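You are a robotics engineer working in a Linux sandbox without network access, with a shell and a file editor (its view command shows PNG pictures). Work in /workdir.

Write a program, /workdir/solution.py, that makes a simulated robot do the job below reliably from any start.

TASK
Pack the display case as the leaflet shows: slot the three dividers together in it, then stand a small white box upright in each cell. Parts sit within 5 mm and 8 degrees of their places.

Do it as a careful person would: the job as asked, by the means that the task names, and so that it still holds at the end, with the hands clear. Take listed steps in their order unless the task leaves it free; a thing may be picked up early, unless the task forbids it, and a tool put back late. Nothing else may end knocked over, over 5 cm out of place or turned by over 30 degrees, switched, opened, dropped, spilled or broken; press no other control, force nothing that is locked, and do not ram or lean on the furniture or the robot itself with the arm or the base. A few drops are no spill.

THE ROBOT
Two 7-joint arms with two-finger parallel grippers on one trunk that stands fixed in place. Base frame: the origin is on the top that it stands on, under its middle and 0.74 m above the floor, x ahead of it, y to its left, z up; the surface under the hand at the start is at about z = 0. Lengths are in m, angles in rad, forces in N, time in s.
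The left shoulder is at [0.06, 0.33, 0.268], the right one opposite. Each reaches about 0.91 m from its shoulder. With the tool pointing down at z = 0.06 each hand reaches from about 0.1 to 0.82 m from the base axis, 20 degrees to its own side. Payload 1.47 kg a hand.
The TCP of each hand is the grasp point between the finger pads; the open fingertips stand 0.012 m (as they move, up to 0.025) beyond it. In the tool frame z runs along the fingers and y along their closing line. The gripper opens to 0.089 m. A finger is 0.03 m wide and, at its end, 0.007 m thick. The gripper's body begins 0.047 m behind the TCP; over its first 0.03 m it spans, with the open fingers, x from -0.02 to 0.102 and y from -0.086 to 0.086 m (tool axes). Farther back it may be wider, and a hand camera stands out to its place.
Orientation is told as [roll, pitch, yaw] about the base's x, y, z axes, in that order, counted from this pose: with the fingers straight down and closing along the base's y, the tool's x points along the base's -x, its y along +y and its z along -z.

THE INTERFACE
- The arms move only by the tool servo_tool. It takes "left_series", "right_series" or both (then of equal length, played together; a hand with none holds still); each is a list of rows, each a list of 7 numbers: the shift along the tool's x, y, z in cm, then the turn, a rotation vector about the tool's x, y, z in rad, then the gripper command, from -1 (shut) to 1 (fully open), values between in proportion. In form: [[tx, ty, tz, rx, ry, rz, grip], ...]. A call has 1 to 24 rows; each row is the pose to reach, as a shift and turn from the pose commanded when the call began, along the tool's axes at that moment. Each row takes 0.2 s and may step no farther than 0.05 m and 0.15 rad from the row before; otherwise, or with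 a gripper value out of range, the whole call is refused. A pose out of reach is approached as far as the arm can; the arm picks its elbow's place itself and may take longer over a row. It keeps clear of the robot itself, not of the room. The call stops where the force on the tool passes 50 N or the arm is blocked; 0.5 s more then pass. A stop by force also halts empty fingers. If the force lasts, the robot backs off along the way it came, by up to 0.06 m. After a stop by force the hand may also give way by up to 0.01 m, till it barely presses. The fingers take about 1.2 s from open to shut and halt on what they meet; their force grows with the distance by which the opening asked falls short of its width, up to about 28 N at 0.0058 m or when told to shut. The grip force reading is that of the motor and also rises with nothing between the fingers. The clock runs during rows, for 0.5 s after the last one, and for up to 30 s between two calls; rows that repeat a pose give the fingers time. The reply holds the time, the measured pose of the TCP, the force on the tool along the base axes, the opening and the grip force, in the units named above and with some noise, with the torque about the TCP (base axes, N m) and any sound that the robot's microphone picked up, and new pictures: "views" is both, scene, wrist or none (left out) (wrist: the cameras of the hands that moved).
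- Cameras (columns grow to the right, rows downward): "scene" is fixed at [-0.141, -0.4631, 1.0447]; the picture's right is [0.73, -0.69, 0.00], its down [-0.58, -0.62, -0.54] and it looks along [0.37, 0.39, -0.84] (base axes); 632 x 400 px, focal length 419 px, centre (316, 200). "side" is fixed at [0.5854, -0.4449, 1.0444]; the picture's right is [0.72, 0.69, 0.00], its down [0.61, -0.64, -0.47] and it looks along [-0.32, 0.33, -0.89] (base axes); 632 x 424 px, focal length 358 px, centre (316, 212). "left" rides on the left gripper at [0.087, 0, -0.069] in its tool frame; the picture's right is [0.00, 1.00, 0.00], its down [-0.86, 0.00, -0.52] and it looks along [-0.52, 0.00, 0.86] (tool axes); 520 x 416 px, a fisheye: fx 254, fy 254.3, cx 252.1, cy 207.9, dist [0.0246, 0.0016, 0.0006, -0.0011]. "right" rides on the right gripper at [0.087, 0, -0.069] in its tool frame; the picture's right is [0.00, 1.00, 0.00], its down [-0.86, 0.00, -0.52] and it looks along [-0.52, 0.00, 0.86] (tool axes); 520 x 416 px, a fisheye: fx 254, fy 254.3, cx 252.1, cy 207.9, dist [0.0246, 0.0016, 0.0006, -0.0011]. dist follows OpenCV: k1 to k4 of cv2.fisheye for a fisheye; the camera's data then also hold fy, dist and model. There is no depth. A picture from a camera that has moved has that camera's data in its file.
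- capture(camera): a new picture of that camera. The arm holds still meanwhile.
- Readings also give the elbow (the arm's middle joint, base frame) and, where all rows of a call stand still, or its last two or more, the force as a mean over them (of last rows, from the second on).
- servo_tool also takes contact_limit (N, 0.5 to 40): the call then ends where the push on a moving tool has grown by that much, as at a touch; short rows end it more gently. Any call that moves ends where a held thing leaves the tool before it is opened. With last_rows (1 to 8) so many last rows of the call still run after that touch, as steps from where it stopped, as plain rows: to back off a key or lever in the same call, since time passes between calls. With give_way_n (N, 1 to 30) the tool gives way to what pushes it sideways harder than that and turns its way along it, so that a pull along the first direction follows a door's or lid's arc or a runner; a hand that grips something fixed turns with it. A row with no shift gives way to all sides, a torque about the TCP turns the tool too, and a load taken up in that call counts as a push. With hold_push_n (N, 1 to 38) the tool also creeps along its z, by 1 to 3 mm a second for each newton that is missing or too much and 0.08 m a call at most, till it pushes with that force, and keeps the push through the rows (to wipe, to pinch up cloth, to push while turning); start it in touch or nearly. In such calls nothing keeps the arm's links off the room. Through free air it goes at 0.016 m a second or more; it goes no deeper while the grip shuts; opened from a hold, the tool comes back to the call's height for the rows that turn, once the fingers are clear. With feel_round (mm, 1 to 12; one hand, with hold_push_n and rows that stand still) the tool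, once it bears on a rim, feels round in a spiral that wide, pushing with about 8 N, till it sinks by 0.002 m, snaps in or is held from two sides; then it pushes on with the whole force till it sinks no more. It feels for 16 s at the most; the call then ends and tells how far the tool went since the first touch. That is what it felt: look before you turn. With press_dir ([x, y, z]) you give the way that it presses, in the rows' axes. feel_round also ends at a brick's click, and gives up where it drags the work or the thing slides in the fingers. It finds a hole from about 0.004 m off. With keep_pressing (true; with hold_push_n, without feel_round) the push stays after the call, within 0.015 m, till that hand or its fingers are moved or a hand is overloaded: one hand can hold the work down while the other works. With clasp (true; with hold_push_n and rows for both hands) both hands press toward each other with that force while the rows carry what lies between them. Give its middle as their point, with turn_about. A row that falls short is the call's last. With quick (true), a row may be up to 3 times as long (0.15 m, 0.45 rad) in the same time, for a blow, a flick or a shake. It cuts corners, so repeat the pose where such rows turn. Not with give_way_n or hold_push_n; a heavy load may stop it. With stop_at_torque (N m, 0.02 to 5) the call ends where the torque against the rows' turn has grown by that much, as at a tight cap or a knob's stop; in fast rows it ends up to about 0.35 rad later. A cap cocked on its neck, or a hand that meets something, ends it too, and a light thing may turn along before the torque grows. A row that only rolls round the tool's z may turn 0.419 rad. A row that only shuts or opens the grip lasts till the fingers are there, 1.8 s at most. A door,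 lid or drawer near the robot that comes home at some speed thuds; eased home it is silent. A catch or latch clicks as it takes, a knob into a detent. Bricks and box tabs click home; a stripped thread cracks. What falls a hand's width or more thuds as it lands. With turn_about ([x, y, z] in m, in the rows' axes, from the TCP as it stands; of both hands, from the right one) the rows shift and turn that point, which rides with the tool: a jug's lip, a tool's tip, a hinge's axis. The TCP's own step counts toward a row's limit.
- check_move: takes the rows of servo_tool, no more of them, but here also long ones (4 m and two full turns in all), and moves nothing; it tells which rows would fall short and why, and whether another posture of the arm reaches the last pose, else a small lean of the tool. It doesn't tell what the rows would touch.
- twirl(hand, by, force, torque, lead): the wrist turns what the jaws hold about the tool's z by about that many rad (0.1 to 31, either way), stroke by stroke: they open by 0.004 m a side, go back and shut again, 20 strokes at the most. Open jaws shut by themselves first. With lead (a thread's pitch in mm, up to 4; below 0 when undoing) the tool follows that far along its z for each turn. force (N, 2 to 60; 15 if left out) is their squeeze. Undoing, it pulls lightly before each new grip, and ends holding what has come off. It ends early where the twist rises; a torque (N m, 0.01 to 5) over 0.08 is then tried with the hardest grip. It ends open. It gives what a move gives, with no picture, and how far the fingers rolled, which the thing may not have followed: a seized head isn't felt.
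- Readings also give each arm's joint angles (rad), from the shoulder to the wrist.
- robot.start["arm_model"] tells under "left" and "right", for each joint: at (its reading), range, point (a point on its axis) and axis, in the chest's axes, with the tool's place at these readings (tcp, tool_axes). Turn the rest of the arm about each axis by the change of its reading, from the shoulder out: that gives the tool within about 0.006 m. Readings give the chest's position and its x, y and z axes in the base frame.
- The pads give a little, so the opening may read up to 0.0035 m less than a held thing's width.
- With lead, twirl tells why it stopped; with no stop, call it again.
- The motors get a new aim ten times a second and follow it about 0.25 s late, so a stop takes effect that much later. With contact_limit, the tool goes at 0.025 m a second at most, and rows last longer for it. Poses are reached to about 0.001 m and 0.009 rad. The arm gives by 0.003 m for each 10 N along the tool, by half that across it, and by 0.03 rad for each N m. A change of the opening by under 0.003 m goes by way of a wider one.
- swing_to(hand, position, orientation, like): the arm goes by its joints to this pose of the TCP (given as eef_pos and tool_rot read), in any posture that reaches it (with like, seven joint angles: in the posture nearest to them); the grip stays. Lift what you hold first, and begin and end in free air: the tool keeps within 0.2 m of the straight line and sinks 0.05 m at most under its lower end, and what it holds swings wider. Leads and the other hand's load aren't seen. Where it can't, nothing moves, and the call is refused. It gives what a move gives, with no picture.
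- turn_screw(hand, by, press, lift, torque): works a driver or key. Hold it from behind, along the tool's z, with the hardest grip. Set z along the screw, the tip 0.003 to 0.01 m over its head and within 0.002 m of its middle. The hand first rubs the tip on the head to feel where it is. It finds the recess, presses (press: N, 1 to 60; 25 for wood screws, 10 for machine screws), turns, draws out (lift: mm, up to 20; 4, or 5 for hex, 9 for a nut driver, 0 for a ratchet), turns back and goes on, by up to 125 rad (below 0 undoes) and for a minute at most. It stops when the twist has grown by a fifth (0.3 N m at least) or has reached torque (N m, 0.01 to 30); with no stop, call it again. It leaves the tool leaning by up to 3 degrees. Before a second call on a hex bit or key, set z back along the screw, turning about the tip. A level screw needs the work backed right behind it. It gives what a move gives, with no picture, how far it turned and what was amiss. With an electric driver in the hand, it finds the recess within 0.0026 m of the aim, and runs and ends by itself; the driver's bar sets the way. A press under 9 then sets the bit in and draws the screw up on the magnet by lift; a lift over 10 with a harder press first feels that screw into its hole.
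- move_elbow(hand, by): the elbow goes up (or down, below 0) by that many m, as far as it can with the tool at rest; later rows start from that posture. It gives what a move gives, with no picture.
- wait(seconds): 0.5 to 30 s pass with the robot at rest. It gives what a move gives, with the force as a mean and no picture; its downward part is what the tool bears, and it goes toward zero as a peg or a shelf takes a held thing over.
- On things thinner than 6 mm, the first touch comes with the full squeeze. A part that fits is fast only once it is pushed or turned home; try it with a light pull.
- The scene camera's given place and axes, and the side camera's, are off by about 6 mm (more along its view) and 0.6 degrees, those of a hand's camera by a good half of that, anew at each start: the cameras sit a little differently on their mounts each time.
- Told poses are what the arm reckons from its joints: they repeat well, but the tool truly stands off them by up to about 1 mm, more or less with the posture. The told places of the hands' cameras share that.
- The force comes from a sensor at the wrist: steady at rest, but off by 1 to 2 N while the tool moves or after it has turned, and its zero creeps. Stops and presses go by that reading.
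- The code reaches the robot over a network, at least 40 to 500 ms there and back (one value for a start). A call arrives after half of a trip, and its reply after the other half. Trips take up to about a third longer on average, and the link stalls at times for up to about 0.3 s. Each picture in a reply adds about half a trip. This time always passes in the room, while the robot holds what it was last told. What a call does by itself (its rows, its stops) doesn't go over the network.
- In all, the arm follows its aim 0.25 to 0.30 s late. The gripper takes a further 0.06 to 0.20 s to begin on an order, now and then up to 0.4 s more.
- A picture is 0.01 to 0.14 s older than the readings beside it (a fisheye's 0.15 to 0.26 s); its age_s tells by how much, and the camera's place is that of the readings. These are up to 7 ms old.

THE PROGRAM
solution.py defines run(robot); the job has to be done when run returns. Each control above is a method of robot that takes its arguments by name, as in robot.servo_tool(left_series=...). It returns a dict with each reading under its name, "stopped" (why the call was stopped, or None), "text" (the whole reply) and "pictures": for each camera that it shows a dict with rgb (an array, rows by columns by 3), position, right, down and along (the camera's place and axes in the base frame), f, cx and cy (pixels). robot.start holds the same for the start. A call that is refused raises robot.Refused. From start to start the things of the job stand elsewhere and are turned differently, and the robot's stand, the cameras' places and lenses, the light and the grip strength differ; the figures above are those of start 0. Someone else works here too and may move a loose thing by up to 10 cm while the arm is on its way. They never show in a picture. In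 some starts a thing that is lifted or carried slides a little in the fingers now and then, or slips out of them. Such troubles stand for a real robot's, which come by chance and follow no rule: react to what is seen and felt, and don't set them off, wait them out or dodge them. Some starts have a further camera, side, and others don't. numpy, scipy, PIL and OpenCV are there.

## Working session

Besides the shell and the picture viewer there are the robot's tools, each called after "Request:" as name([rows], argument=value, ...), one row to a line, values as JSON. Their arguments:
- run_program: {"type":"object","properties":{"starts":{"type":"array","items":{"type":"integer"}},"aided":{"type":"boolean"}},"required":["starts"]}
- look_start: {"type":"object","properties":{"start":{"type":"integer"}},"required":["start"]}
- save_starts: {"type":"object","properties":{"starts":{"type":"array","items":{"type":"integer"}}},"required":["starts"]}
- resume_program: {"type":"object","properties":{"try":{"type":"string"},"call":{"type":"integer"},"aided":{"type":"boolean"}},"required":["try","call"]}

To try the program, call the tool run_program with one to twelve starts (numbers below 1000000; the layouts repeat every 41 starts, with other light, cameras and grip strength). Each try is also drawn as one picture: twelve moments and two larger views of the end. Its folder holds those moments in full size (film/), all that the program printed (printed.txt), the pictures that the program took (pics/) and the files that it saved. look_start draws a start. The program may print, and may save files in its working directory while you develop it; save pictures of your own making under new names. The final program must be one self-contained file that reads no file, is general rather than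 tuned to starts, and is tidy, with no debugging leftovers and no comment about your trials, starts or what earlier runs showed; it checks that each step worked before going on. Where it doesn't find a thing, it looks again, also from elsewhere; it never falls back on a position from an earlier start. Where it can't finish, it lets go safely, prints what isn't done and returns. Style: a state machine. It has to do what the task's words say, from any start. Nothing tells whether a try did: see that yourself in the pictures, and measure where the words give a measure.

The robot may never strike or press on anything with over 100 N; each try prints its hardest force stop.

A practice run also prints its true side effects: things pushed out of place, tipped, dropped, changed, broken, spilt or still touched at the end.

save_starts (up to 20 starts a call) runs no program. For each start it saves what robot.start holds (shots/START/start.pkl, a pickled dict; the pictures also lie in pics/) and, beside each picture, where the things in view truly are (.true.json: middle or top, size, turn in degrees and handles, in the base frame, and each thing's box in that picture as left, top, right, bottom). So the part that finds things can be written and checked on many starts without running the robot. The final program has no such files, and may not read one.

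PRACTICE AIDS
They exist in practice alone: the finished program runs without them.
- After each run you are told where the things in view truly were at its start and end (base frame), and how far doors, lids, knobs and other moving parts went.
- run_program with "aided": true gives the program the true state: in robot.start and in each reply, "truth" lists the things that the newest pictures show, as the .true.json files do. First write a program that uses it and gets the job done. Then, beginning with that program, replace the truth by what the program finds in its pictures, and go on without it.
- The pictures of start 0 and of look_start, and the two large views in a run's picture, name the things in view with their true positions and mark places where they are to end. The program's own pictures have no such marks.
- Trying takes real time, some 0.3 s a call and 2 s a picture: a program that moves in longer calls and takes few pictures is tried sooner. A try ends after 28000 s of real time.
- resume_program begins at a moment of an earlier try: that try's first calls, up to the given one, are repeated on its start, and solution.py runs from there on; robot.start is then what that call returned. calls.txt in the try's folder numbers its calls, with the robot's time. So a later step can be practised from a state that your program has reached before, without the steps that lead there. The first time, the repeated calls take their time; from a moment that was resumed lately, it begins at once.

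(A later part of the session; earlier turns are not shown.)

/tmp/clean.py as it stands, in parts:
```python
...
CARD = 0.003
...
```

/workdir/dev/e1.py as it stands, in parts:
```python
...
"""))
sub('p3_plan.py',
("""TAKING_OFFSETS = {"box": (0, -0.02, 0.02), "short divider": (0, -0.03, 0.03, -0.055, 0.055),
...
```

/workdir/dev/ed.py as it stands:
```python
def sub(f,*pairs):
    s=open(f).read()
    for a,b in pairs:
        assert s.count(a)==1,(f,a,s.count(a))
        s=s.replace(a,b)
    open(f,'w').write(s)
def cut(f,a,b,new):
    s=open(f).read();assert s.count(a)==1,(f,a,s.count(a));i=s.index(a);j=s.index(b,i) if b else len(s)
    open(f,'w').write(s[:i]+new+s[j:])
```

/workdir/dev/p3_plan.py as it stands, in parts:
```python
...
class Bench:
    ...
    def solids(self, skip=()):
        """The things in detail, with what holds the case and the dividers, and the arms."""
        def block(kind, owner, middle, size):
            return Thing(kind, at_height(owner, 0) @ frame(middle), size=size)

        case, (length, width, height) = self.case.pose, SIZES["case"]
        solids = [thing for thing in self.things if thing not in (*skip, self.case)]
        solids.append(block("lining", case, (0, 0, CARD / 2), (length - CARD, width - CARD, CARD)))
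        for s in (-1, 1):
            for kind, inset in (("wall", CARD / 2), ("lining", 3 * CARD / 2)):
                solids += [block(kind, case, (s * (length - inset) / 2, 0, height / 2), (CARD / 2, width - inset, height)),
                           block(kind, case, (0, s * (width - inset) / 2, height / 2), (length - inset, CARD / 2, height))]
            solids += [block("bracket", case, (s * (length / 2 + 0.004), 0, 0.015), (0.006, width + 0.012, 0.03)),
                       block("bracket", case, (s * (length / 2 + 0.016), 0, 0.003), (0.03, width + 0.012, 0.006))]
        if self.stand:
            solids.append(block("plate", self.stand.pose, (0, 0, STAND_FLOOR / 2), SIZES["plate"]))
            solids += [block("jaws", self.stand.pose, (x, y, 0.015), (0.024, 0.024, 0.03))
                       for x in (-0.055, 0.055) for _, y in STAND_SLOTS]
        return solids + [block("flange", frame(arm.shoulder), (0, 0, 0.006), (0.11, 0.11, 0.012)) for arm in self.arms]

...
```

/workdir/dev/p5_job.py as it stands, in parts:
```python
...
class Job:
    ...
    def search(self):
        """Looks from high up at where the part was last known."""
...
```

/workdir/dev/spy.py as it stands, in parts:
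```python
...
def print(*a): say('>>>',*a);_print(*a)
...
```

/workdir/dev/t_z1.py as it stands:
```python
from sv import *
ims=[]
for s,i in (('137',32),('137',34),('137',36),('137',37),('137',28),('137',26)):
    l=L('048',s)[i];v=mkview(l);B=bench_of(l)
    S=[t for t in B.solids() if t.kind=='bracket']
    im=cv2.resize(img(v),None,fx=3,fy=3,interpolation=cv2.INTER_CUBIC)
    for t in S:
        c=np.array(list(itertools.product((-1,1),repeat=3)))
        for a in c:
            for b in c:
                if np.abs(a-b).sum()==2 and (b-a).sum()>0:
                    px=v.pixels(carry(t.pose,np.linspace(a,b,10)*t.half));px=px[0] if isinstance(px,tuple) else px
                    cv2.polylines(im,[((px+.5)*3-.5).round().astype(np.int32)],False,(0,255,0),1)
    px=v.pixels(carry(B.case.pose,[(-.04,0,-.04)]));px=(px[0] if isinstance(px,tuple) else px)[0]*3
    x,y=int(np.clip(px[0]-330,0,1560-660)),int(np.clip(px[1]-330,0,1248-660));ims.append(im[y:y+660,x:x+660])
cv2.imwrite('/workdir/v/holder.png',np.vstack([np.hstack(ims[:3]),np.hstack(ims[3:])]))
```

```bash
cd /workdir/dev; cat p4b_fallen.py; python o5.py 048 138 139 143 147 144 | cut -c1-600
```

```text
# ------------------------------------------------------------------------------ parts in any pose
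# Trial poses are rated by how much they explain of what the known things leave unexplained
# in the views, and are then improved by small random changes.

SLANTS = 8                  # classes of direction for the edges in a picture
BLURS = (7, 3, 1)           # pixels, from the rough search to the fine one
COLOUR_WEIGHTS = (1, 0.6, 0.3)
LEAST_RATING = 0.3          # of a part that is seen from near by
BAND = (0.017, 0.040)       # the heights of the pink band on a box's two faces


def edge_maps(rgb):
    """For each slant, how clearly (0 to 1) each pixel lies on the crest of an edge with that slant."""
    shade = cv2.GaussianBlur(np.log(rgb + 12), (0, 0), 1.1)
    gradients = (cv2.Sobel(shade, -1, 1, 0) + 1j * cv2.Sobel(shade, -1, 0, 1)) / 8
    gradient = np.sqrt(np.mean(gradients ** 2, axis=-1))
    size, angle = np.abs(gradient), np.angle(gradient)
    rows, columns = np.indices(size.shape, np.float32)
    beside = [cv2.remap(size, columns + s * np.cos(angle), rows + s * np.sin(angle), cv2.INTER_LINEAR) for s in (-1, 1)]
    crest = ramp(size, 0.008, 0.03) * (size >= np.maximum(*beside))
    return [crest * ramp(np.abs(wrap(angle - np.pi * (k / SLANTS + 0.5), np.pi)), 0.55, 0.25) for k in range(SLANTS)]


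class Evidence:
    """What a view shows of a part's colour, and of edges, that the known solids do not account for."""

    def __init__(self, view, kind, solids, case):
        self.view, rays = view, view.rays()
        solids = solids + [Thing("arm", frame(ball[:3]), size=(1.8 * ball[3],) * 3) for ball in view.robot_balls]
        self.depth, owners, sketch = self.draw(rays, view.eye, solids)
        x, y, _ = np.moveaxis(view.eye + rays * self.depth[..., None], -1, 0)
        beyond = (x < BENCH_FRONT) | (x > case.middle[0] + BOARD_BEHIND_CASE) | (np.abs(y - case.middle[1]) > BENCH_BESIDE_CASE)
        shown = cv2.erode((view.clear > 1.5).astype(np.float32), np.ones((7, 7)))
        self.depth = self.depth * shown
        rgb = view.blurred(1).rgb
        if kind == "box":
            fits = ramp(rgb[..., 2] / rgb[..., 0], 1.17, 1.05) * (1 - brownness(rgb)) * ramp(rgb[..., 0], 35, 55)
            alike = [solid.kind not in (*CARDS, "lining") for solid in solids]
        else:
            fits = brownness(rgb)
            alike = [solid.kind in (*CARDS, "lining", "leaflet") for solid in solids]
        explained = cv2.dilate(np.float32(np.array([*alike, False])[owners] | beyond), np.ones((5, 5)))
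        gain = (fits * (1 - 0.85 * explained) - 1.2 * (1 - fits)) * shown
        edges = [seen * shown * (1 - cv2.dilate(known, np.ones((7, 7))))
                 for seen, known in zip(edge_maps(view.rgb), edge_maps(sketch))]
        near_colour = cv2.dilate(fits, np.ones((7, 7)))
        self.gains = [cv2.GaussianBlur(gain, (0, 0), blur / 2) for blur in BLURS]
        self.edges = [np.float16([np.minimum(cv2.GaussianBlur(edge * near_colour, (0, 0), blur) * 2.5 * blur, 1)
                                  for edge in edges]) for blur in BLURS]

    @staticmethod
    def draw(rays, eye, solids):
        """Along each ray: the distance to the first solid, its number, and a colour for its face."""
        depth = eye[2] / np.maximum(-rays[..., 2], 0.01)
        owners, sketch = np.full(depth.shape, -1), np.zeros(rays.shape, np.float32)
        palettes = np.exp(np.random.default_rng(0).uniform(3, 7, (len(solids), 3, 3)))
        for number, solid in enumerate(solids):
            way = solid.middle - eye
            near = np.nonzero(rays @ way > np.sqrt(max(way @ way - solid.half @ solid.half, 0)))
            distances, faces = solid.entry(eye, rays[near])
            first = distances < depth[near]
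            pixels = tuple(index[first] for index in near)
            depth[pixels], owners[pixels], sketch[pixels] = distances[first], number, palettes[number, faces[first]]
        return depth, owners, sketch

    def cells(self, points):
        """The pixels that show the points, as places, rows and columns, and whether the points are in sight."""
        pixels = self.view.pixels(points)
        columns, rows = np.moveaxis(np.clip(pixels + 0.5, 0, np.array(self.depth.shape[::-1]) - 1).astype(int), -1, 0)
        seen = np.sum((points - self.view.eye) ** 2, axis=-1) < (self.depth[rows, columns] + 0.004) ** 2
        return pixels, rows, columns, seen & (rows > 0)

    def rate(self, shape, poses, level):
        """How well the part's bulk and its edges agree with the view, for each of the poses."""
        axes, middles = poses[:, :3, :3], poses[:, None, :3, 3]
        bulk, tails, heads = (points @ np.swapaxes(axes, 1, 2) + middles for points in (shape.bulk, shape.tails, shape.heads))
        eyes = (self.view.eye - middles) @ axes
        _, rows, columns, seen = self.cells(bulk)
        colour = (self.gains[level][rows, columns] * seen).mean(axis=1) * (0.15 + np.abs(unit(eyes[:, 0])) @ shape.areas)
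        pixels, rows, columns, seen = self.cells(tails)
        way = self.view.pixels(heads) - pixels
        slants = np.rint(np.arctan2(way[..., 1], way[..., 0]) * SLANTS / np.pi).astype(int) % SLANTS
        seen &= ((eyes - shape.tails) * shape.sides).max(axis=-1) > 0
        return COLOUR_WEIGHTS[level] * colour + 1.5 * (self.edges[level][slants, rows, columns] * seen).mean(axis=1, dtype=float)


class Shape:
    """Points in a part's bulk, and short pieces of its edges with the sides from which they show."""

    def __init__(self, kind, spacing):
        x, y, z = self.half = np.array(SIZES[kind]) / 2 - (kind == "box") * BOX_ROUNDING / 2
        self.areas = np.array([y * z, x * z, x * y]) / (x * z)
        counts = np.ceil(self.half / spacing * 1.4).astype(int)
        self.bulk = lattice(*[(np.arange(count) + 0.5) / count * 2 - 1 for count in counts]) * self.half
        if kind == "box":
            corners = lattice((-x, x), (-y, y), (-z, z))
            lines = [(a, b) for a, b in itertools.combinations(corners, 2) if np.sum(a != b) == 1]
        else:
            low = x if kind == "long divider" else x - TAB
            lines = [(-x, z, x, z), (-low, -z, low, -z)]
            lines += [line for s in (-1, 1) for line in ((s * x, z, s * x, 0), (s * low, 0, s * low, -z))]
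            lines += 2 * ([(0, 0, 0, -z)] if kind == "long divider" else [(s, 0, s, z) for s in (-ROW_PITCH / 2, ROW_PITCH / 2)])
            lines = [((a, side, b), (c, side, d)) for a, b, c, d in lines for side in (-y, y)]
        marks = [mark for start, end in lines for mark in marks_along(None, start, end, spacing)]
        self.tails = np.array([mark.middle for mark in marks])
        self.heads = self.tails + 0.002 * np.array([mark.along for mark in marks])
        self.sides = np.sign(self.tails) * np.isclose(np.abs(self.tails), self.half) * (1 if kind == "box" else (0, 1, 0))


class Finder:
    """Finds one part of a kind, however it lies, in a few views."""

    def __init__(self, kind, views, solids, case):
        self.kind, self.random = kind, np.random.default_rng(len(views))
        self.evidence = [Evidence(view, kind, solids, case) for view in views]
        self.shapes = [Shape(kind, spacing) for spacing in (0.04, 0.028, 0.012)]

    def rate(self, poses, level):
        return np.concatenate([np.mean([each.rate(self.shapes[level], chunk, level) for each in self.evidence], axis=0)
                               for chunk in np.array_split(poses, 1 + len(poses) // 2000)])

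    def guesses(self, count):
        """Poses at rest round the spots where the views agree on something unexplained."""
        spots = lattice(np.arange(-0.05, 0.75, 0.02), np.arange(-0.9, 0.9, 0.02), np.arange(0.005, 0.17, 0.02))
        votes = np.zeros(len(spots))
        for each in self.evidence:
            _, rows, columns, seen = each.cells(spots)
            votes += seen * (np.maximum(each.gains[0][rows, columns], -0.5) + each.edges[0][:, rows, columns].max(axis=0))
        spots = self.random.choice(spots[np.argsort(-votes)[:250]], count)
        turns = Rotation.from_quat(self.random.normal(size=(count, 4))).as_euler("ZXY")
        flat = self.random.random(count) < 0.25
        turns[flat, 1:] = np.round(turns[flat, 1:] / (np.pi / 2)) * np.pi / 2
        poses = frames(spots, Rotation.from_euler("ZXY", turns).as_rotvec())
        half = self.shapes[0].half
        poses = poses @ frames(self.random.uniform(-0.6, 0.6, (count, 3)) * half, np.zeros((count, 3)))
        lowest = np.abs(poses[:, 2, :3]) @ half
        poses[:, 2, 3] = np.clip(poses[:, 2, 3], lowest, lowest + 0.12)
        return poses

    def climb(self, poses, level, keep, rounds, tries):
        """Improves the `keep` best of the poses by slides along, and turns about, the part's edges."""
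        half, scores = self.shapes[0].half, self.rate(poses, level)
        best = np.argsort(-scores)[:keep]
        poses, scores = poses[best], scores[best]
        count = len(poses) * tries
        for stride in np.geomspace(0.004, 0.0008, rounds) * BLURS[level]:
            moves = self.random.normal(0, stride, (count, 6)) * (self.random.random((count, 6)) < 0.35)
            pivots = self.random.integers(-1, 2, (count, 3)) * half
            changes = frames(pivots + moves[:, :3], moves[:, 3:] / (0.07, 0.12, 0.12)) @ frames(-pivots, 0 * pivots)
            trials = np.repeat(poses, tries, axis=0) @ changes
            results = self.rate(trials, level)
            winners = results.reshape(-1, tries).argmax(axis=1) + tries * np.arange(len(poses))
            better = results[winners] > scores
            poses[better], scores[better] = trials[winners[better]], results[winners[better]]
        return poses[np.argsort(-scores)]

    def either_way(self, poses):
        return np.concatenate([poses, poses @ frame(rotvec=(np.pi, 0, 0))])

    def search(self):
        """The best pose anywhere in the views, and its rating."""
        poses = self.climb(self.guesses(24000), 0, 600, 8, 6)
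        return self.refine(self.climb(poses, 0, 160, 14, 8))

    def follow(self, pose, loyalty=0.0):
        """The best pose next to `pose`, unless one elsewhere is better by more than `loyalty`; and its rating."""
        near, anywhere = self.polish(pose[None]), self.search()
        return anywhere if anywhere[1] > max(near[1] + loyalty, LEAST_RATING) else near

    def refine(self, poses):
        """The best pose near the given ones, and its rating."""
        poses = self.climb(self.either_way(poses), 1, 100, 16, 10)
        return self.polish(self.climb(self.either_way(poses), 2, 6, 16, 16))

    def polish(self, poses):
        pose = self.climb(poses, 2, 1, 12, 60)[0]
        if self.kind == "box":
            pose = max((pose @ quarter_turn(count) for count in range(4)), key=self.band)
        return pose, self.rate(pose[None], 2)[0]

    def band(self, pose):
        """How much pinker a box at `pose` is where its band would be than lower down; in doubt it stands upright."""
        total = 0.6 * pose[2, 2]
        for each, side in itertools.product(self.evidence, (-1, 1)):
            points = lattice(np.linspace(-0.045, 0.045, 10), [side * SIZES["box"][1] / 2], np.linspace(*BAND, 4))
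            points = carry(pose, [points, points * (1, 1, -1)])
            upper, lower = pinkness(each.view.sample(points)[0])
            facing = max(0, side * unit(each.view.eye - points[0].mean(axis=0)) @ pose[:3, 1])
            total += facing * np.sum(np.clip(upper - lower, -0.15, 0.15) * each.cells(points)[3].all(axis=0))
        return total
138 
  lean 1 #26(283 -99 36 t34)SHOVE[66,-0] #30(303 -75 6 t85)examine #36(303 -75 6 t85)drag[-26,15] #42(302 -75 7 t82)drag[-26,15] #48(301 -75 8 t83)examine #54(303 -75 7 t85)drag[-26,15] #60(300 -75 6 t84)drag[26,15] DONE TIME
139 
  wedge 0.14 #27(283 270 99 t6)pinch 
  lean 3 #37(287 105 39 t28)pinch !right hand met something on #44(287 104 40 t28)pinch !right hand met something on #51(287 104 40 t28)SHOVE[66,0] #55(323 86 16 t69)SHOVE[36,0] #59(360 79 16 t70)span !left hand did not get hold !left hand did not get hold !0 mm #75(304 85 17 t69)SHOVE[-106,-1] DONE TIME
143 
  wedge 0.09 #27(287 233 90 t4)pinch 
  lean 0 #37(413 253 18 t68)approach #45(413 253 19 t66)drag[-15,-26] #49(415 251 10 t78)examine #55(415 251 9 t77)drag[-15,-26] #61(415 251 9 t77)examine #67(415 249 8 t78)drag[-15,-26] #73(415 251 9 t77)examine DONE TIME
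144 
  wedge 0.15 #27(289 251 73 t8)pinch 
  lean 1 #37(279 396 40 t28)SHOVE[106,1] #45(279 396 40 t29)SHOVE[106,0] #53(281 396 39 t28)SHOVE[-66,0] #57(220 418 16 t71)SHOVE[-66,0] #61(207 441 5 t84)span DONE TIME
147 
  wedge 0.16 #28(289 -0 73 t9)pinch 
  lean 3 #38(286 -164 22 t60)approach #46(287 -165 17 t68)approach #54(286 -165 17 t69)SHOVE[-166,-1] #62(257 -175 6 t84)drag[-60,0] #66(236 -176 8 t81)drag[-26,-15] #70(224 -180 7 t82)span DONE TIME
```

```bash
cd /workdir/dev; python - <<'E'
import glob,re
for f in sorted(glob.glob('/workdir/runs/0[2-4]*_start*/out.txt')):
    Ls=open(f).read().split('\n');last=None
    for i,l in enumerate(Ls):
        if l.startswith('   found'): last=l
        if re.search(r'rescue (drag|slide)',l) and 'SHOVE' not in l:
            nxt=None;F=''
            for m in Ls[i+1:]:
                if m.startswith('   F'): F=m.strip()
                if 'Setback' in m: F+=m[12:45]
                if m.startswith('   found'): nxt=m
                if 'judge' in m: break
            g=lambda x: x and re.sub(r'\s+',' ',x.split('err')[0][9:]).replace('. ',' ').replace(' divider','')
            print(f.split('/')[3].replace('_start','/'),g(last),'>',g(nxt),re.sub(r'\s+',' ',l.split('array')[-1])[-14:],F)
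E
```

```text
031/115 box 1.06 [132 -26 26.] tilt 89  > box 0.96 [134 -28 24.] tilt 90  7 rescue drag  F 3.5 6.8
031/116 box 0.96 [ 436 -121 26.] tilt 89  > box 1.10 [384 -91 24.] tilt 90  3 rescue drag  F 3.5 8.3
031/116 box 1.10 [384 -91 24.] tilt 90  > box 1.04 [356 -91 25.] tilt 90  7 rescue drag  F 3.7 7.8
031/116 box 1.04 [356 -91 25.] tilt 90  > box 1.06 [ 357 -120 24.] tilt 90  1 rescue drag  F 4.0 8.1
031/116 box 1.06 [ 357 -120 24.] tilt 90  > box 1.10 [ 382 -106 25.] tilt 90  5 rescue drag  F 3.7 9.0
031/116 box 1.10 [ 382 -106 25.] tilt 90  > box 1.12 [ 411 -105 25.] tilt 90  9 rescue drag  F 3.9 8.8
031/116 box 1.12 [ 411 -105 25.] tilt 90  > box 1.09 [426 -80 26.] tilt 90  3 rescue drag  F 2.4 7.5
031/116 box 1.03 [426 -80 25.] tilt 90  > box 1.05 [ 376 -109 25.] tilt 90  3 rescue drag  F 2.8 7.4
031/116 box 1.05 [ 376 -109 25.] tilt 90  > box 0.96 [363 -83 25.] tilt 89  9 rescue drag  F 3.5 9.4
031/117 box 1.06 [ 228 -781 24.] tilt 90  > box 1.01 [ 203 -765 25.] tilt 92  3 rescue drag  F 3.5 7.8
031/118 box 1.06 [470 49 24.] tilt 91  > box 1.06 [386 1 24.] tilt 91  4 rescue drag  F 2.8 7.6
031/119 box 1.10 [546 71 25.] tilt 89  > box 1.14 [546 43 25.] tilt 90  6 rescue drag  F 3.9 7.6
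031/122 box 1.01 [565 -54 25.] tilt 90  > box 1.01 [581 -30 24.] tilt 88  3 rescue drag  F 2.0 8.2
031/122 box 1.00 [586 -25 23.] tilt 89  > box 1.07 [610 -11 24.] tilt 89  5 rescue drag  F 3.6 8.1
031/122 box 1.00 [593 -26 28.] tilt 93  > box 1.09 [624 -25 24.] tilt 89  3 rescue drag  F 3.7 8.5
031/122 box 1.14 [619 -30 25.] tilt 90  > box 1.07 [635 -5 24.] tilt 88  1 rescue drag  F 3.1 7.9
031/122 box 1.04 [620 -19 27.] tilt 90  > box 1.11 [635 -43 24.] tilt 89  9 rescue drag  F 2.3 9.2
031/122 box 1.14 [631 -47 26.] tilt 90  > box 1.03 [606 -32 26.] tilt 93  7 rescue drag  F 0.3 7.4
031/122 box 1.03 [606 -32 26.] tilt 93  > box 1.00 [578 -31 24.] tilt 88  1 rescue drag  F 3.1 7.3
035/134 box 0.85 [609 9 24.] tilt 90  > box 0.91 [579 9 24.] tilt 90  3 rescue drag  F 3.0 7.6
036/145 box 1.20 [ 543 -418 34.] tilt 90  > box 1.04 [ 446 -238 26.] tilt 90  8 rescue drag  F 3.7 8.4
038/126 short 0.71 [134 98 30.] tilt 88  > short 0.78 [115 128 22.] tilt 61  6 rescue drag  F 0.5 1.5
038/127 short 0.33 [571 59 84.] tilt 166  > short 0.39 [552 30 107.] tilt 78  9 rescue drag  F 2.9 7.4
038/127 short 0.32 [571 60 85.] tilt 166  > short 0.36 [554 28 107.] tilt 89  7 rescue drag  F 1.4 4.2
038/132 short 0.71 [313 317 16.] tilt 69  > short 0.72 [312 318 15.] tilt 71  8 rescue drag  F 2.4 6.2
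038/132 short 0.72 [312 318 15.] tilt 71  > short 0.68 [307 317 17.] tilt 69  2 rescue drag  F 3.6 8.4
038/132 short 0.68 [307 317 17.] tilt 69  > short 0.72 [308 317 15.] tilt 71  6 rescue drag  F 0.6 5.7
038/132 short 0.72 [308 317 15.] tilt 71  > short 0.70 [306 317 16.] tilt 70  0 rescue drag  F 2.5 6.6
038/132 short 0.70 [306 317 16.] tilt 70  > short 0.71 [305 317 16.] tilt 70  4 rescue drag  F 0.8 3.9
038/132 short 0.71 [305 317 16.] tilt 70  > short 0.69 [306 318 17.] tilt 70  8 rescue drag  F 2.9 6.8
038/132 short 0.69 [306 318 17.] tilt 70  > short 0.70 [304 318 17.] tilt 69  2 rescue drag  F 3.3 6.2
038/132 short 0.70 [304 318 17.] tilt 69  > short 0.71 [304 318 17.] tilt 68  6 rescue drag  F 1.5 5.1
038/132 short 0.71 [304 318 17.] tilt 68  > short 0.72 [304 319 16.] tilt 69  0 rescue drag  F 1.3 4.8
038/132 short 0.72 [304 319 16.] tilt 69  > short 0.70 [304 319 17.] tilt 69  4 rescue drag  F 1.1 6.2
038/132 short 0.70 [304 319 17.] tilt 69  > short 0.71 [290 321 13.] tilt 74  8 rescue drag  F 3.3 6.4
038/132 short 0.71 [290 321 13.] tilt 74  > short 0.73 [292 323 16.] tilt 70  2 rescue drag  F 1.5 4.7
038/132 short 0.73 [292 323 16.] tilt 70  > short 0.71 [306 319 14.] tilt 73  6 rescue drag  F 4.0 5.2
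038/132 short 0.71 [306 319 14.] tilt 73  > short 0.74 [303 321 16.] tilt 69  0 rescue drag  F 2.6 5.2
038/132 short 0.74 [303 321 16.] tilt 69  > short 0.73 [303 321 15.] tilt 71  4 rescue drag  F 1.6 5.0
038/132 short 0.73 [303 321 15.] tilt 71  > short 0.70 [304 320 15.] tilt 72  8 rescue drag  F 4.7 8.1
038/132 short 0.70 [304 320 15.] tilt 72  > short 0.73 [302 321 16.] tilt 69  2 rescue drag  F 1.5 5.9
038/132 short 0.73 [302 321 16.] tilt 69  > short 0.72 [310 318 15.] tilt 72  6 rescue drag  F 5.8 7.4
038/132 short 0.72 [310 318 15.] tilt 72  > short 0.70 [313 318 16.] tilt 71  0 rescue drag  F 4.0 7.0
038/132 short 0.70 [313 318 16.] tilt 71  > short 0.71 [313 318 16.] tilt 70  4 rescue drag  F 1.4 6.3
038/132 short 0.71 [313 318 16.] tilt 70  > None 8 rescue drag  
038/136 short 0.86 [125 65 2.] tilt 90  > short 0.81 [125 44 1.] tilt 88  4 rescue drag  F 2.1 8.2
038/136 short 0.81 [125 44 1.] tilt 89  > short 0.85 [126 69 1.] tilt 89  6 rescue drag  F 3.4 9.1
038/136 short 0.85 [126 70 1.] tilt 90  > short 0.80 [127 45 1.] tilt 89  8 rescue drag  F 3.3 8.3
038/136 short 0.80 [127 45 1.] tilt 89  > short 0.78 [113 25 1.] tilt 89  4 rescue drag  F 2.3 7.7
038/136 short 0.78 [113 25 1.] tilt 89  > short 0.77 [101 6 2.] tilt 89  0 rescue drag  F 2.9 7.7
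038/136 short 0.76 [101 7 3.] tilt 89  > short 0.79 [115 31 2.] tilt 89  2 rescue drag  F 3.1 8.7
038/136 short 0.79 [115 31 2.] tilt 89  > short 0.82 [115 58 1.] tilt 89  8 rescue drag  F 3.4 8.8
038/136 short 0.82 [115 58 1.] tilt 90  > short 0.80 [115 9 2.] tilt 89  0 rescue drag  F 3.1 7.5
038/136 short 0.80 [116 10 1.] tilt 89  > short 0.81 [116 37 1.] tilt 90  2 rescue drag  F 3.2 8.4
038/136 short 0.81 [116 37 1.] tilt 90  > short 0.83 [116 62 0.] tilt 90  8 rescue drag  F 3.6 9.4
038/136 short 0.83 [115 62 1.] tilt 90  > short 0.79 [117 15 1.] tilt 89  0 rescue drag  F 3.6 8.3
038/147 short 0.47 [303 54 45.] tilt 84  > short 0.46 [304 55 47.] tilt 83  8 rescue drag   the right hand met something on 
038/147 short 0.46 [304 55 47.] tilt 83  > short 0.52 [296 51 45.] tilt 82  5 rescue drag  F 0.2 -0.4
038/147 short 0.52 [296 51 45.] tilt 82  > short 0.54 [298 49 45.] tilt 83  9 rescue drag  F 3.1 6.8
038/148 short 0.77 [421 282 9.] tilt 81  > short 0.78 [425 280 8.] tilt 82  0 rescue drag  F 1.8 6.3
038/148 short 0.78 [425 280 8.] tilt 82  > short 0.77 [425 279 9.] tilt 81  4 rescue drag  F 2.5 6.0
038/148 short 0.77 [425 279 9.] tilt 81  > short 0.85 [456 323 1.] tilt 89  8 rescue drag  F 2.7 6.8
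038/148 short 0.85 [456 323 1.] tilt 89  > short 0.85 [480 309 1.] tilt 90  2 rescue drag  F 2.6 6.7
038/148 short 0.85 [480 309 1.] tilt 90  > short 0.78 [493 125 0.] tilt 89  6 rescue drag  F 2.3 7.0
038/148 short 0.78 [493 125 0.] tilt 89  > short 0.86 [482 146 1.] tilt 90  0 rescue drag  F 2.7 8.3
038/148 short 0.86 [482 146 1.] tilt 90  > short 0.86 [489 21 1.] tilt 89  4 rescue drag  F 3.5 8.1
038/148 short 0.86 [489 21 1.] tilt 89  > short 0.82 [467 23 1.] tilt 89  8 rescue drag  F 2.6 7.4
038/148 short 0.82 [467 23 1.] tilt 89  > short 0.91 [515 -51 1.] tilt 91  2 rescue drag  F 3.2 7.1
038/148 short 0.78 [493 285 1.] tilt 89  > short 0.85 [455 363 2.] tilt 90  4 rescue drag  F 2.7 8.1
039/128 long 0.83 [ 138 -152 2.] tilt 90  > long 0.94 [ 138 -105 1.] tilt 89  3 rescue drag  F 2.1 7.7
039/128 long 0.94 [ 138 -105 1.] tilt 89  > long 0.90 [138 -75 2.] tilt 90  7 rescue drag  F 2.8 7.5
039/128 long 0.90 [138 -75 2.] tilt 90  > long 0.85 [149 -94 2.] tilt 91  1 rescue drag  F 3.9 7.1
039/128 long 0.85 [149 -94 2.] tilt 91  > long 0.93 [106 -64 2.] tilt 89  5 rescue drag  F 3.6 9.9
039/128 long 0.93 [106 -64 2.] tilt 89  > long 0.91 [ 93 -90 2.] tilt 90  9 rescue drag  F 3.4 8.4
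039/128 long 0.91 [ 93 -90 2.] tilt 90  > long 0.91 [ 135 -119 2.] tilt 90  3 rescue drag  F 2.8 9.2
039/128 long 0.91 [ 135 -119 2.] tilt 90  > None 7 rescue drag  F 3.8 7.5
039/133 long 0.92 [ 338 -399 2.] tilt 89  > long 0.87 [ 339 -427 1.] tilt 90  5 rescue drag  F 2.5 6.5
039/133 long 0.87 [ 339 -427 1.] tilt 90  > long 0.84 [ 263 -384 2.] tilt 89  9 rescue drag  F 2.8 7.7
039/133 long 0.84 [ 263 -384 2.] tilt 89  > long 0.91 [ 286 -397 2.] tilt 89  3 rescue drag  F 2.3 6.2
039/133 long 0.91 [ 286 -397 2.] tilt 89  > long 0.85 [ 263 -383 2.] tilt 89  7 rescue drag  F 2.8 7.6
039/133 long 0.85 [ 263 -383 2.] tilt 89  > long 0.91 [ 326 -419 1.] tilt 90  1 rescue drag  F 2.7 7.3
039/133 long 0.91 [ 326 -419 1.] tilt 90  > long 0.91 [ 341 -396 2.] tilt 90  5 rescue drag  F 3.5 8.2
039/134 long 0.77 [284 420 17.] tilt 110  > long 0.79 [284 421 17.] tilt 110  5 rescue drag  F 1.3 3.5
039/135 short 0.78 [344 12 4.] tilt 91  > short 0.84 [315 10 5.] tilt 91  9 rescue drag  F 2.9 7.8
039/135 short 0.84 [315 10 5.] tilt 91  > short 0.83 [254 -99 1.] tilt 90  3 rescue drag  F 2.2 6.3
039/135 short 0.83 [254 -99 1.] tilt 90  > short 0.80 [279 -56 1.] tilt 90  7 rescue drag  F 3.7 8.6
039/135 short 0.80 [279 -56 1.] tilt 90  > short 0.81 [292 -34 1.] tilt 90  1 rescue drag  F 3.0 7.6
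039/135 short 0.81 [292 -34 1.] tilt 90  > short 0.78 [292 -9 2.] tilt 90  5 rescue drag  F 2.3 6.5
039/135 short 0.78 [292 -9 2.] tilt 90  > short 0.83 [316 -20 2.] tilt 90  9 rescue drag  F 2.9 9.5
039/135 short 0.83 [316 -20 2.] tilt 90  > short 0.83 [305 -40 1.] tilt 89  3 rescue drag  F 2.7 8.1
039/135 short 0.83 [305 -40 1.] tilt 89  > short 0.83 [293 -61 2.] tilt 90  7 rescue drag  F 2.8 8.6
039/135 short 0.83 [293 -61 2.] tilt 90  > short 0.75 [270 -58 1.] tilt 90  1 rescue drag  F 1.3 8.0
039/135 short 0.75 [270 -58 1.] tilt 90  > short 0.86 [299 -98 1.] tilt 89  5 rescue drag  F 2.7 6.6
039/135 short 0.86 [299 -98 1.] tilt 89  > short 0.86 [ 279 -107 2.] tilt 90  9 rescue drag  F 2.3 7.2
039/135 short 0.86 [ 279 -107 2.] tilt 90  > short 0.86 [301 -95 1.] tilt 90  3 rescue drag  F 4.2 9.6
039/135 short 0.86 [301 -95 1.] tilt 90  > short 0.86 [302 -68 1.] tilt 90  7 rescue drag  F 3.3 9.1
039/135 short 0.86 [302 -68 1.] tilt 90  > short 0.82 [ 260 -145 1.] tilt 90  1 rescue drag  F 3.2 9.1
039/135 short 0.82 [ 260 -145 1.] tilt 90  > short 0.84 [ 251 -123 1.] tilt 89  5 rescue drag  F 2.8 7.2
039/135 short 0.84 [ 251 -123 1.] tilt 89  > short 0.82 [ 227 -126 2.] tilt 90  9 rescue drag  F 2.7 7.2
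039/135 short 0.82 [ 227 -126 2.] tilt 90  > short 0.86 [ 250 -136 2.] tilt 90  3 rescue drag  F 2.0 6.9
039/135 short 0.86 [ 250 -136 2.] tilt 90  > short 0.84 [ 224 -137 2.] tilt 89  7 rescue drag  F 2.4 7.5
039/135 short 0.84 [ 224 -137 2.] tilt 89  > short 0.84 [ 245 -152 1.] tilt 89  1 rescue drag  F 2.8 7.7
045/124 long 0.85 [424 337 2.] tilt 89  > long 0.79 [425 309 2.] tilt 90  4 rescue drag  F 3.3 7.7
045/124 long 0.79 [425 309 2.] tilt 90  > long 0.96 [453 352 2.] tilt 90  8 rescue drag  F 2.7 7.3
045/124 long 0.96 [453 352 2.] tilt 90  > long 0.96 [442 375 2.] tilt 89  2 rescue drag  F 3.2 8.2
047/142 short 0.66 [282 83 16.] tilt 68  > short 0.69 [280 82 18.] tilt 67  9 rescue drag  F 1.0 4.7
047/142 short 0.69 [280 82 18.] tilt 67  > short 0.66 [282 82 18.] tilt 67  3 rescue drag  F 4.5 7.2
047/142 short 0.66 [282 82 18.] tilt 67  > short 0.67 [283 82 17.] tilt 67  7 rescue drag  F 4.9 8.2
047/142 short 0.67 [283 82 17.] tilt 67  > short 0.66 [298 85 14.] tilt 72  1 rescue drag  F 0.1 0.7
047/142 short 0.66 [298 85 14.] tilt 72  > short 0.70 [297 85 19.] tilt 66  9 rescue drag  F 1.2 3.6
047/142 short 0.70 [297 85 19.] tilt 66  > short 0.67 [304 85 17.] tilt 68  3 rescue drag  F 3.5 6.5
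047/142 short 0.67 [304 85 17.] tilt 68  > short 0.65 [308 85 17.] tilt 68  7 rescue drag  F 7.2 8.2
047/142 short 0.65 [308 85 17.] tilt 68  > short 0.70 [311 81 17.] tilt 68  1 rescue drag  F 0.3 0.0
047/142 short 0.70 [311 81 17.] tilt 68  > short 0.70 [316 84 16.] tilt 71  9 rescue drag  F 4.3 7.7
047/142 short 0.70 [316 84 16.] tilt 71  > short 0.73 [316 83 16.] tilt 70  3 rescue drag  F 1.4 6.1
047/142 short 0.73 [316 83 16.] tilt 70  > short 0.72 [315 83 16.] tilt 69  7 rescue drag  F 0.8 4.5
047/142 short 0.72 [315 83 16.] tilt 69  > short 0.73 [315 83 16.] tilt 69  1 rescue drag  F 1.0 4.6
047/142 short 0.73 [315 83 16.] tilt 69  > None 5 rescue drag  F 3.1 7.9
047/146 short 0.51 [261 313 49.] tilt 89  > short 0.53 [261 312 49.] tilt 88  7 rescue drag  F 0.4 4.5
047/146 short 0.53 [261 312 49.] tilt 88  > short 0.51 [262 312 48.] tilt 88  1 rescue drag  F 0.6 3.5
047/146 short 0.51 [262 312 48.] tilt 88  > short 0.53 [263 311 48.] tilt 88  5 rescue drag  F 0.3 3.9
047/146 short 0.53 [263 311 48.] tilt 88  > short 0.53 [264 311 48.] tilt 88  9 rescue drag  F 0.1 4.0
048/138 short 0.70 [303 -75 6.] tilt 85  > short 0.72 [302 -75 7.] tilt 82  ([-26., 15.])) F 3.2 7.9
048/138 short 0.72 [302 -75 7.] tilt 82  > short 0.71 [301 -75 8.] tilt 83  ([-26., 15.])) F 1.8 6.0
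048/138 short 0.72 [303 -75 7.] tilt 85  > short 0.72 [300 -75 6.] tilt 84  ([-26., 15.])) F 1.8 6.1
048/138 short 0.72 [300 -75 6.] tilt 84  > None ([26., 15.])) F 3.1 7.6
048/141 long 0.78 [ 416 -255 17.] tilt 69  > long 0.81 [ 417 -250 17.] tilt 70  ([30., 52.])) F 2.0 5.5
048/142 short 0.89 [448 194 1.] tilt 90  > short 0.82 [461 172 0.] tilt 90  [ 15., -26.])) F 3.6 9.1
048/143 short 0.69 [413 253 19.] tilt 66  > short 0.67 [415 251 10.] tilt 78  [-15., -26.])) F 2.8 5.0
048/143 short 0.64 [415 251 9.] tilt 77  > short 0.64 [415 251 9.] tilt 77  [-15., -26.])) F 5.6 8.5
048/143 short 0.63 [415 249 8.] tilt 78  > short 0.64 [415 251 9.] tilt 77  [-15., -26.])) F 5.5 8.3
048/145 short 0.71 [185 -69 17.] tilt 68  > short 0.72 [186 -76 17.] tilt 71  [ 87., -50.])) F 0.4 0.1
048/145 short 0.82 [221 -83 6.] tilt 83  > None [ 30., -52.])) F 3.1 6.4
048/147 short 0.75 [ 257 -175 6.] tilt 84  > short 0.78 [ 236 -176 8.] tilt 81  ([-60., 0.])) F 4.1 7.7
048/147 short 0.78 [ 236 -176 8.] tilt 81  > short 0.81 [ 224 -180 7.] tilt 82  [-26., -15.])) F 3.5 9.2
```

```bash
cd /workdir/dev; python - <<'E'
from ed import *
sub('p3_plan.py',('''        solids.append(block("lining", case, (0, 0, CARD / 2), (length - CARD, width - CARD, CARD)))
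''','''        solids += [block("lining", case, (0, 0, CARD / 2), (length - CARD, width - CARD, CARD)),
                   block("bracket", case, (0, width / 2 + 0.004, 0.01), (length, 0.006, 0.02))]
'''),('''(0.03, width + 0.012, 0.006))]
''','''(0.03, width + 0.012, 0.006))]
            solids += [block("bracket", case, (s * (length / 2 - 0.02), side * (width / 2 + 0.004), 0.015), (0.04, 0.006, 0.03))
                       for side in (-1, 1)]
'''))
E
sed -i "s/(('137',32),('137',34),('137',36),('137',37),('137',28),('137',26))/(('137',32),('137',34),('137',36),('137',37),('137',38),('137',26))/" t_z1.py; OMP_NUM_THREADS=1 python t_z1.py
```

```text
(no output)
```

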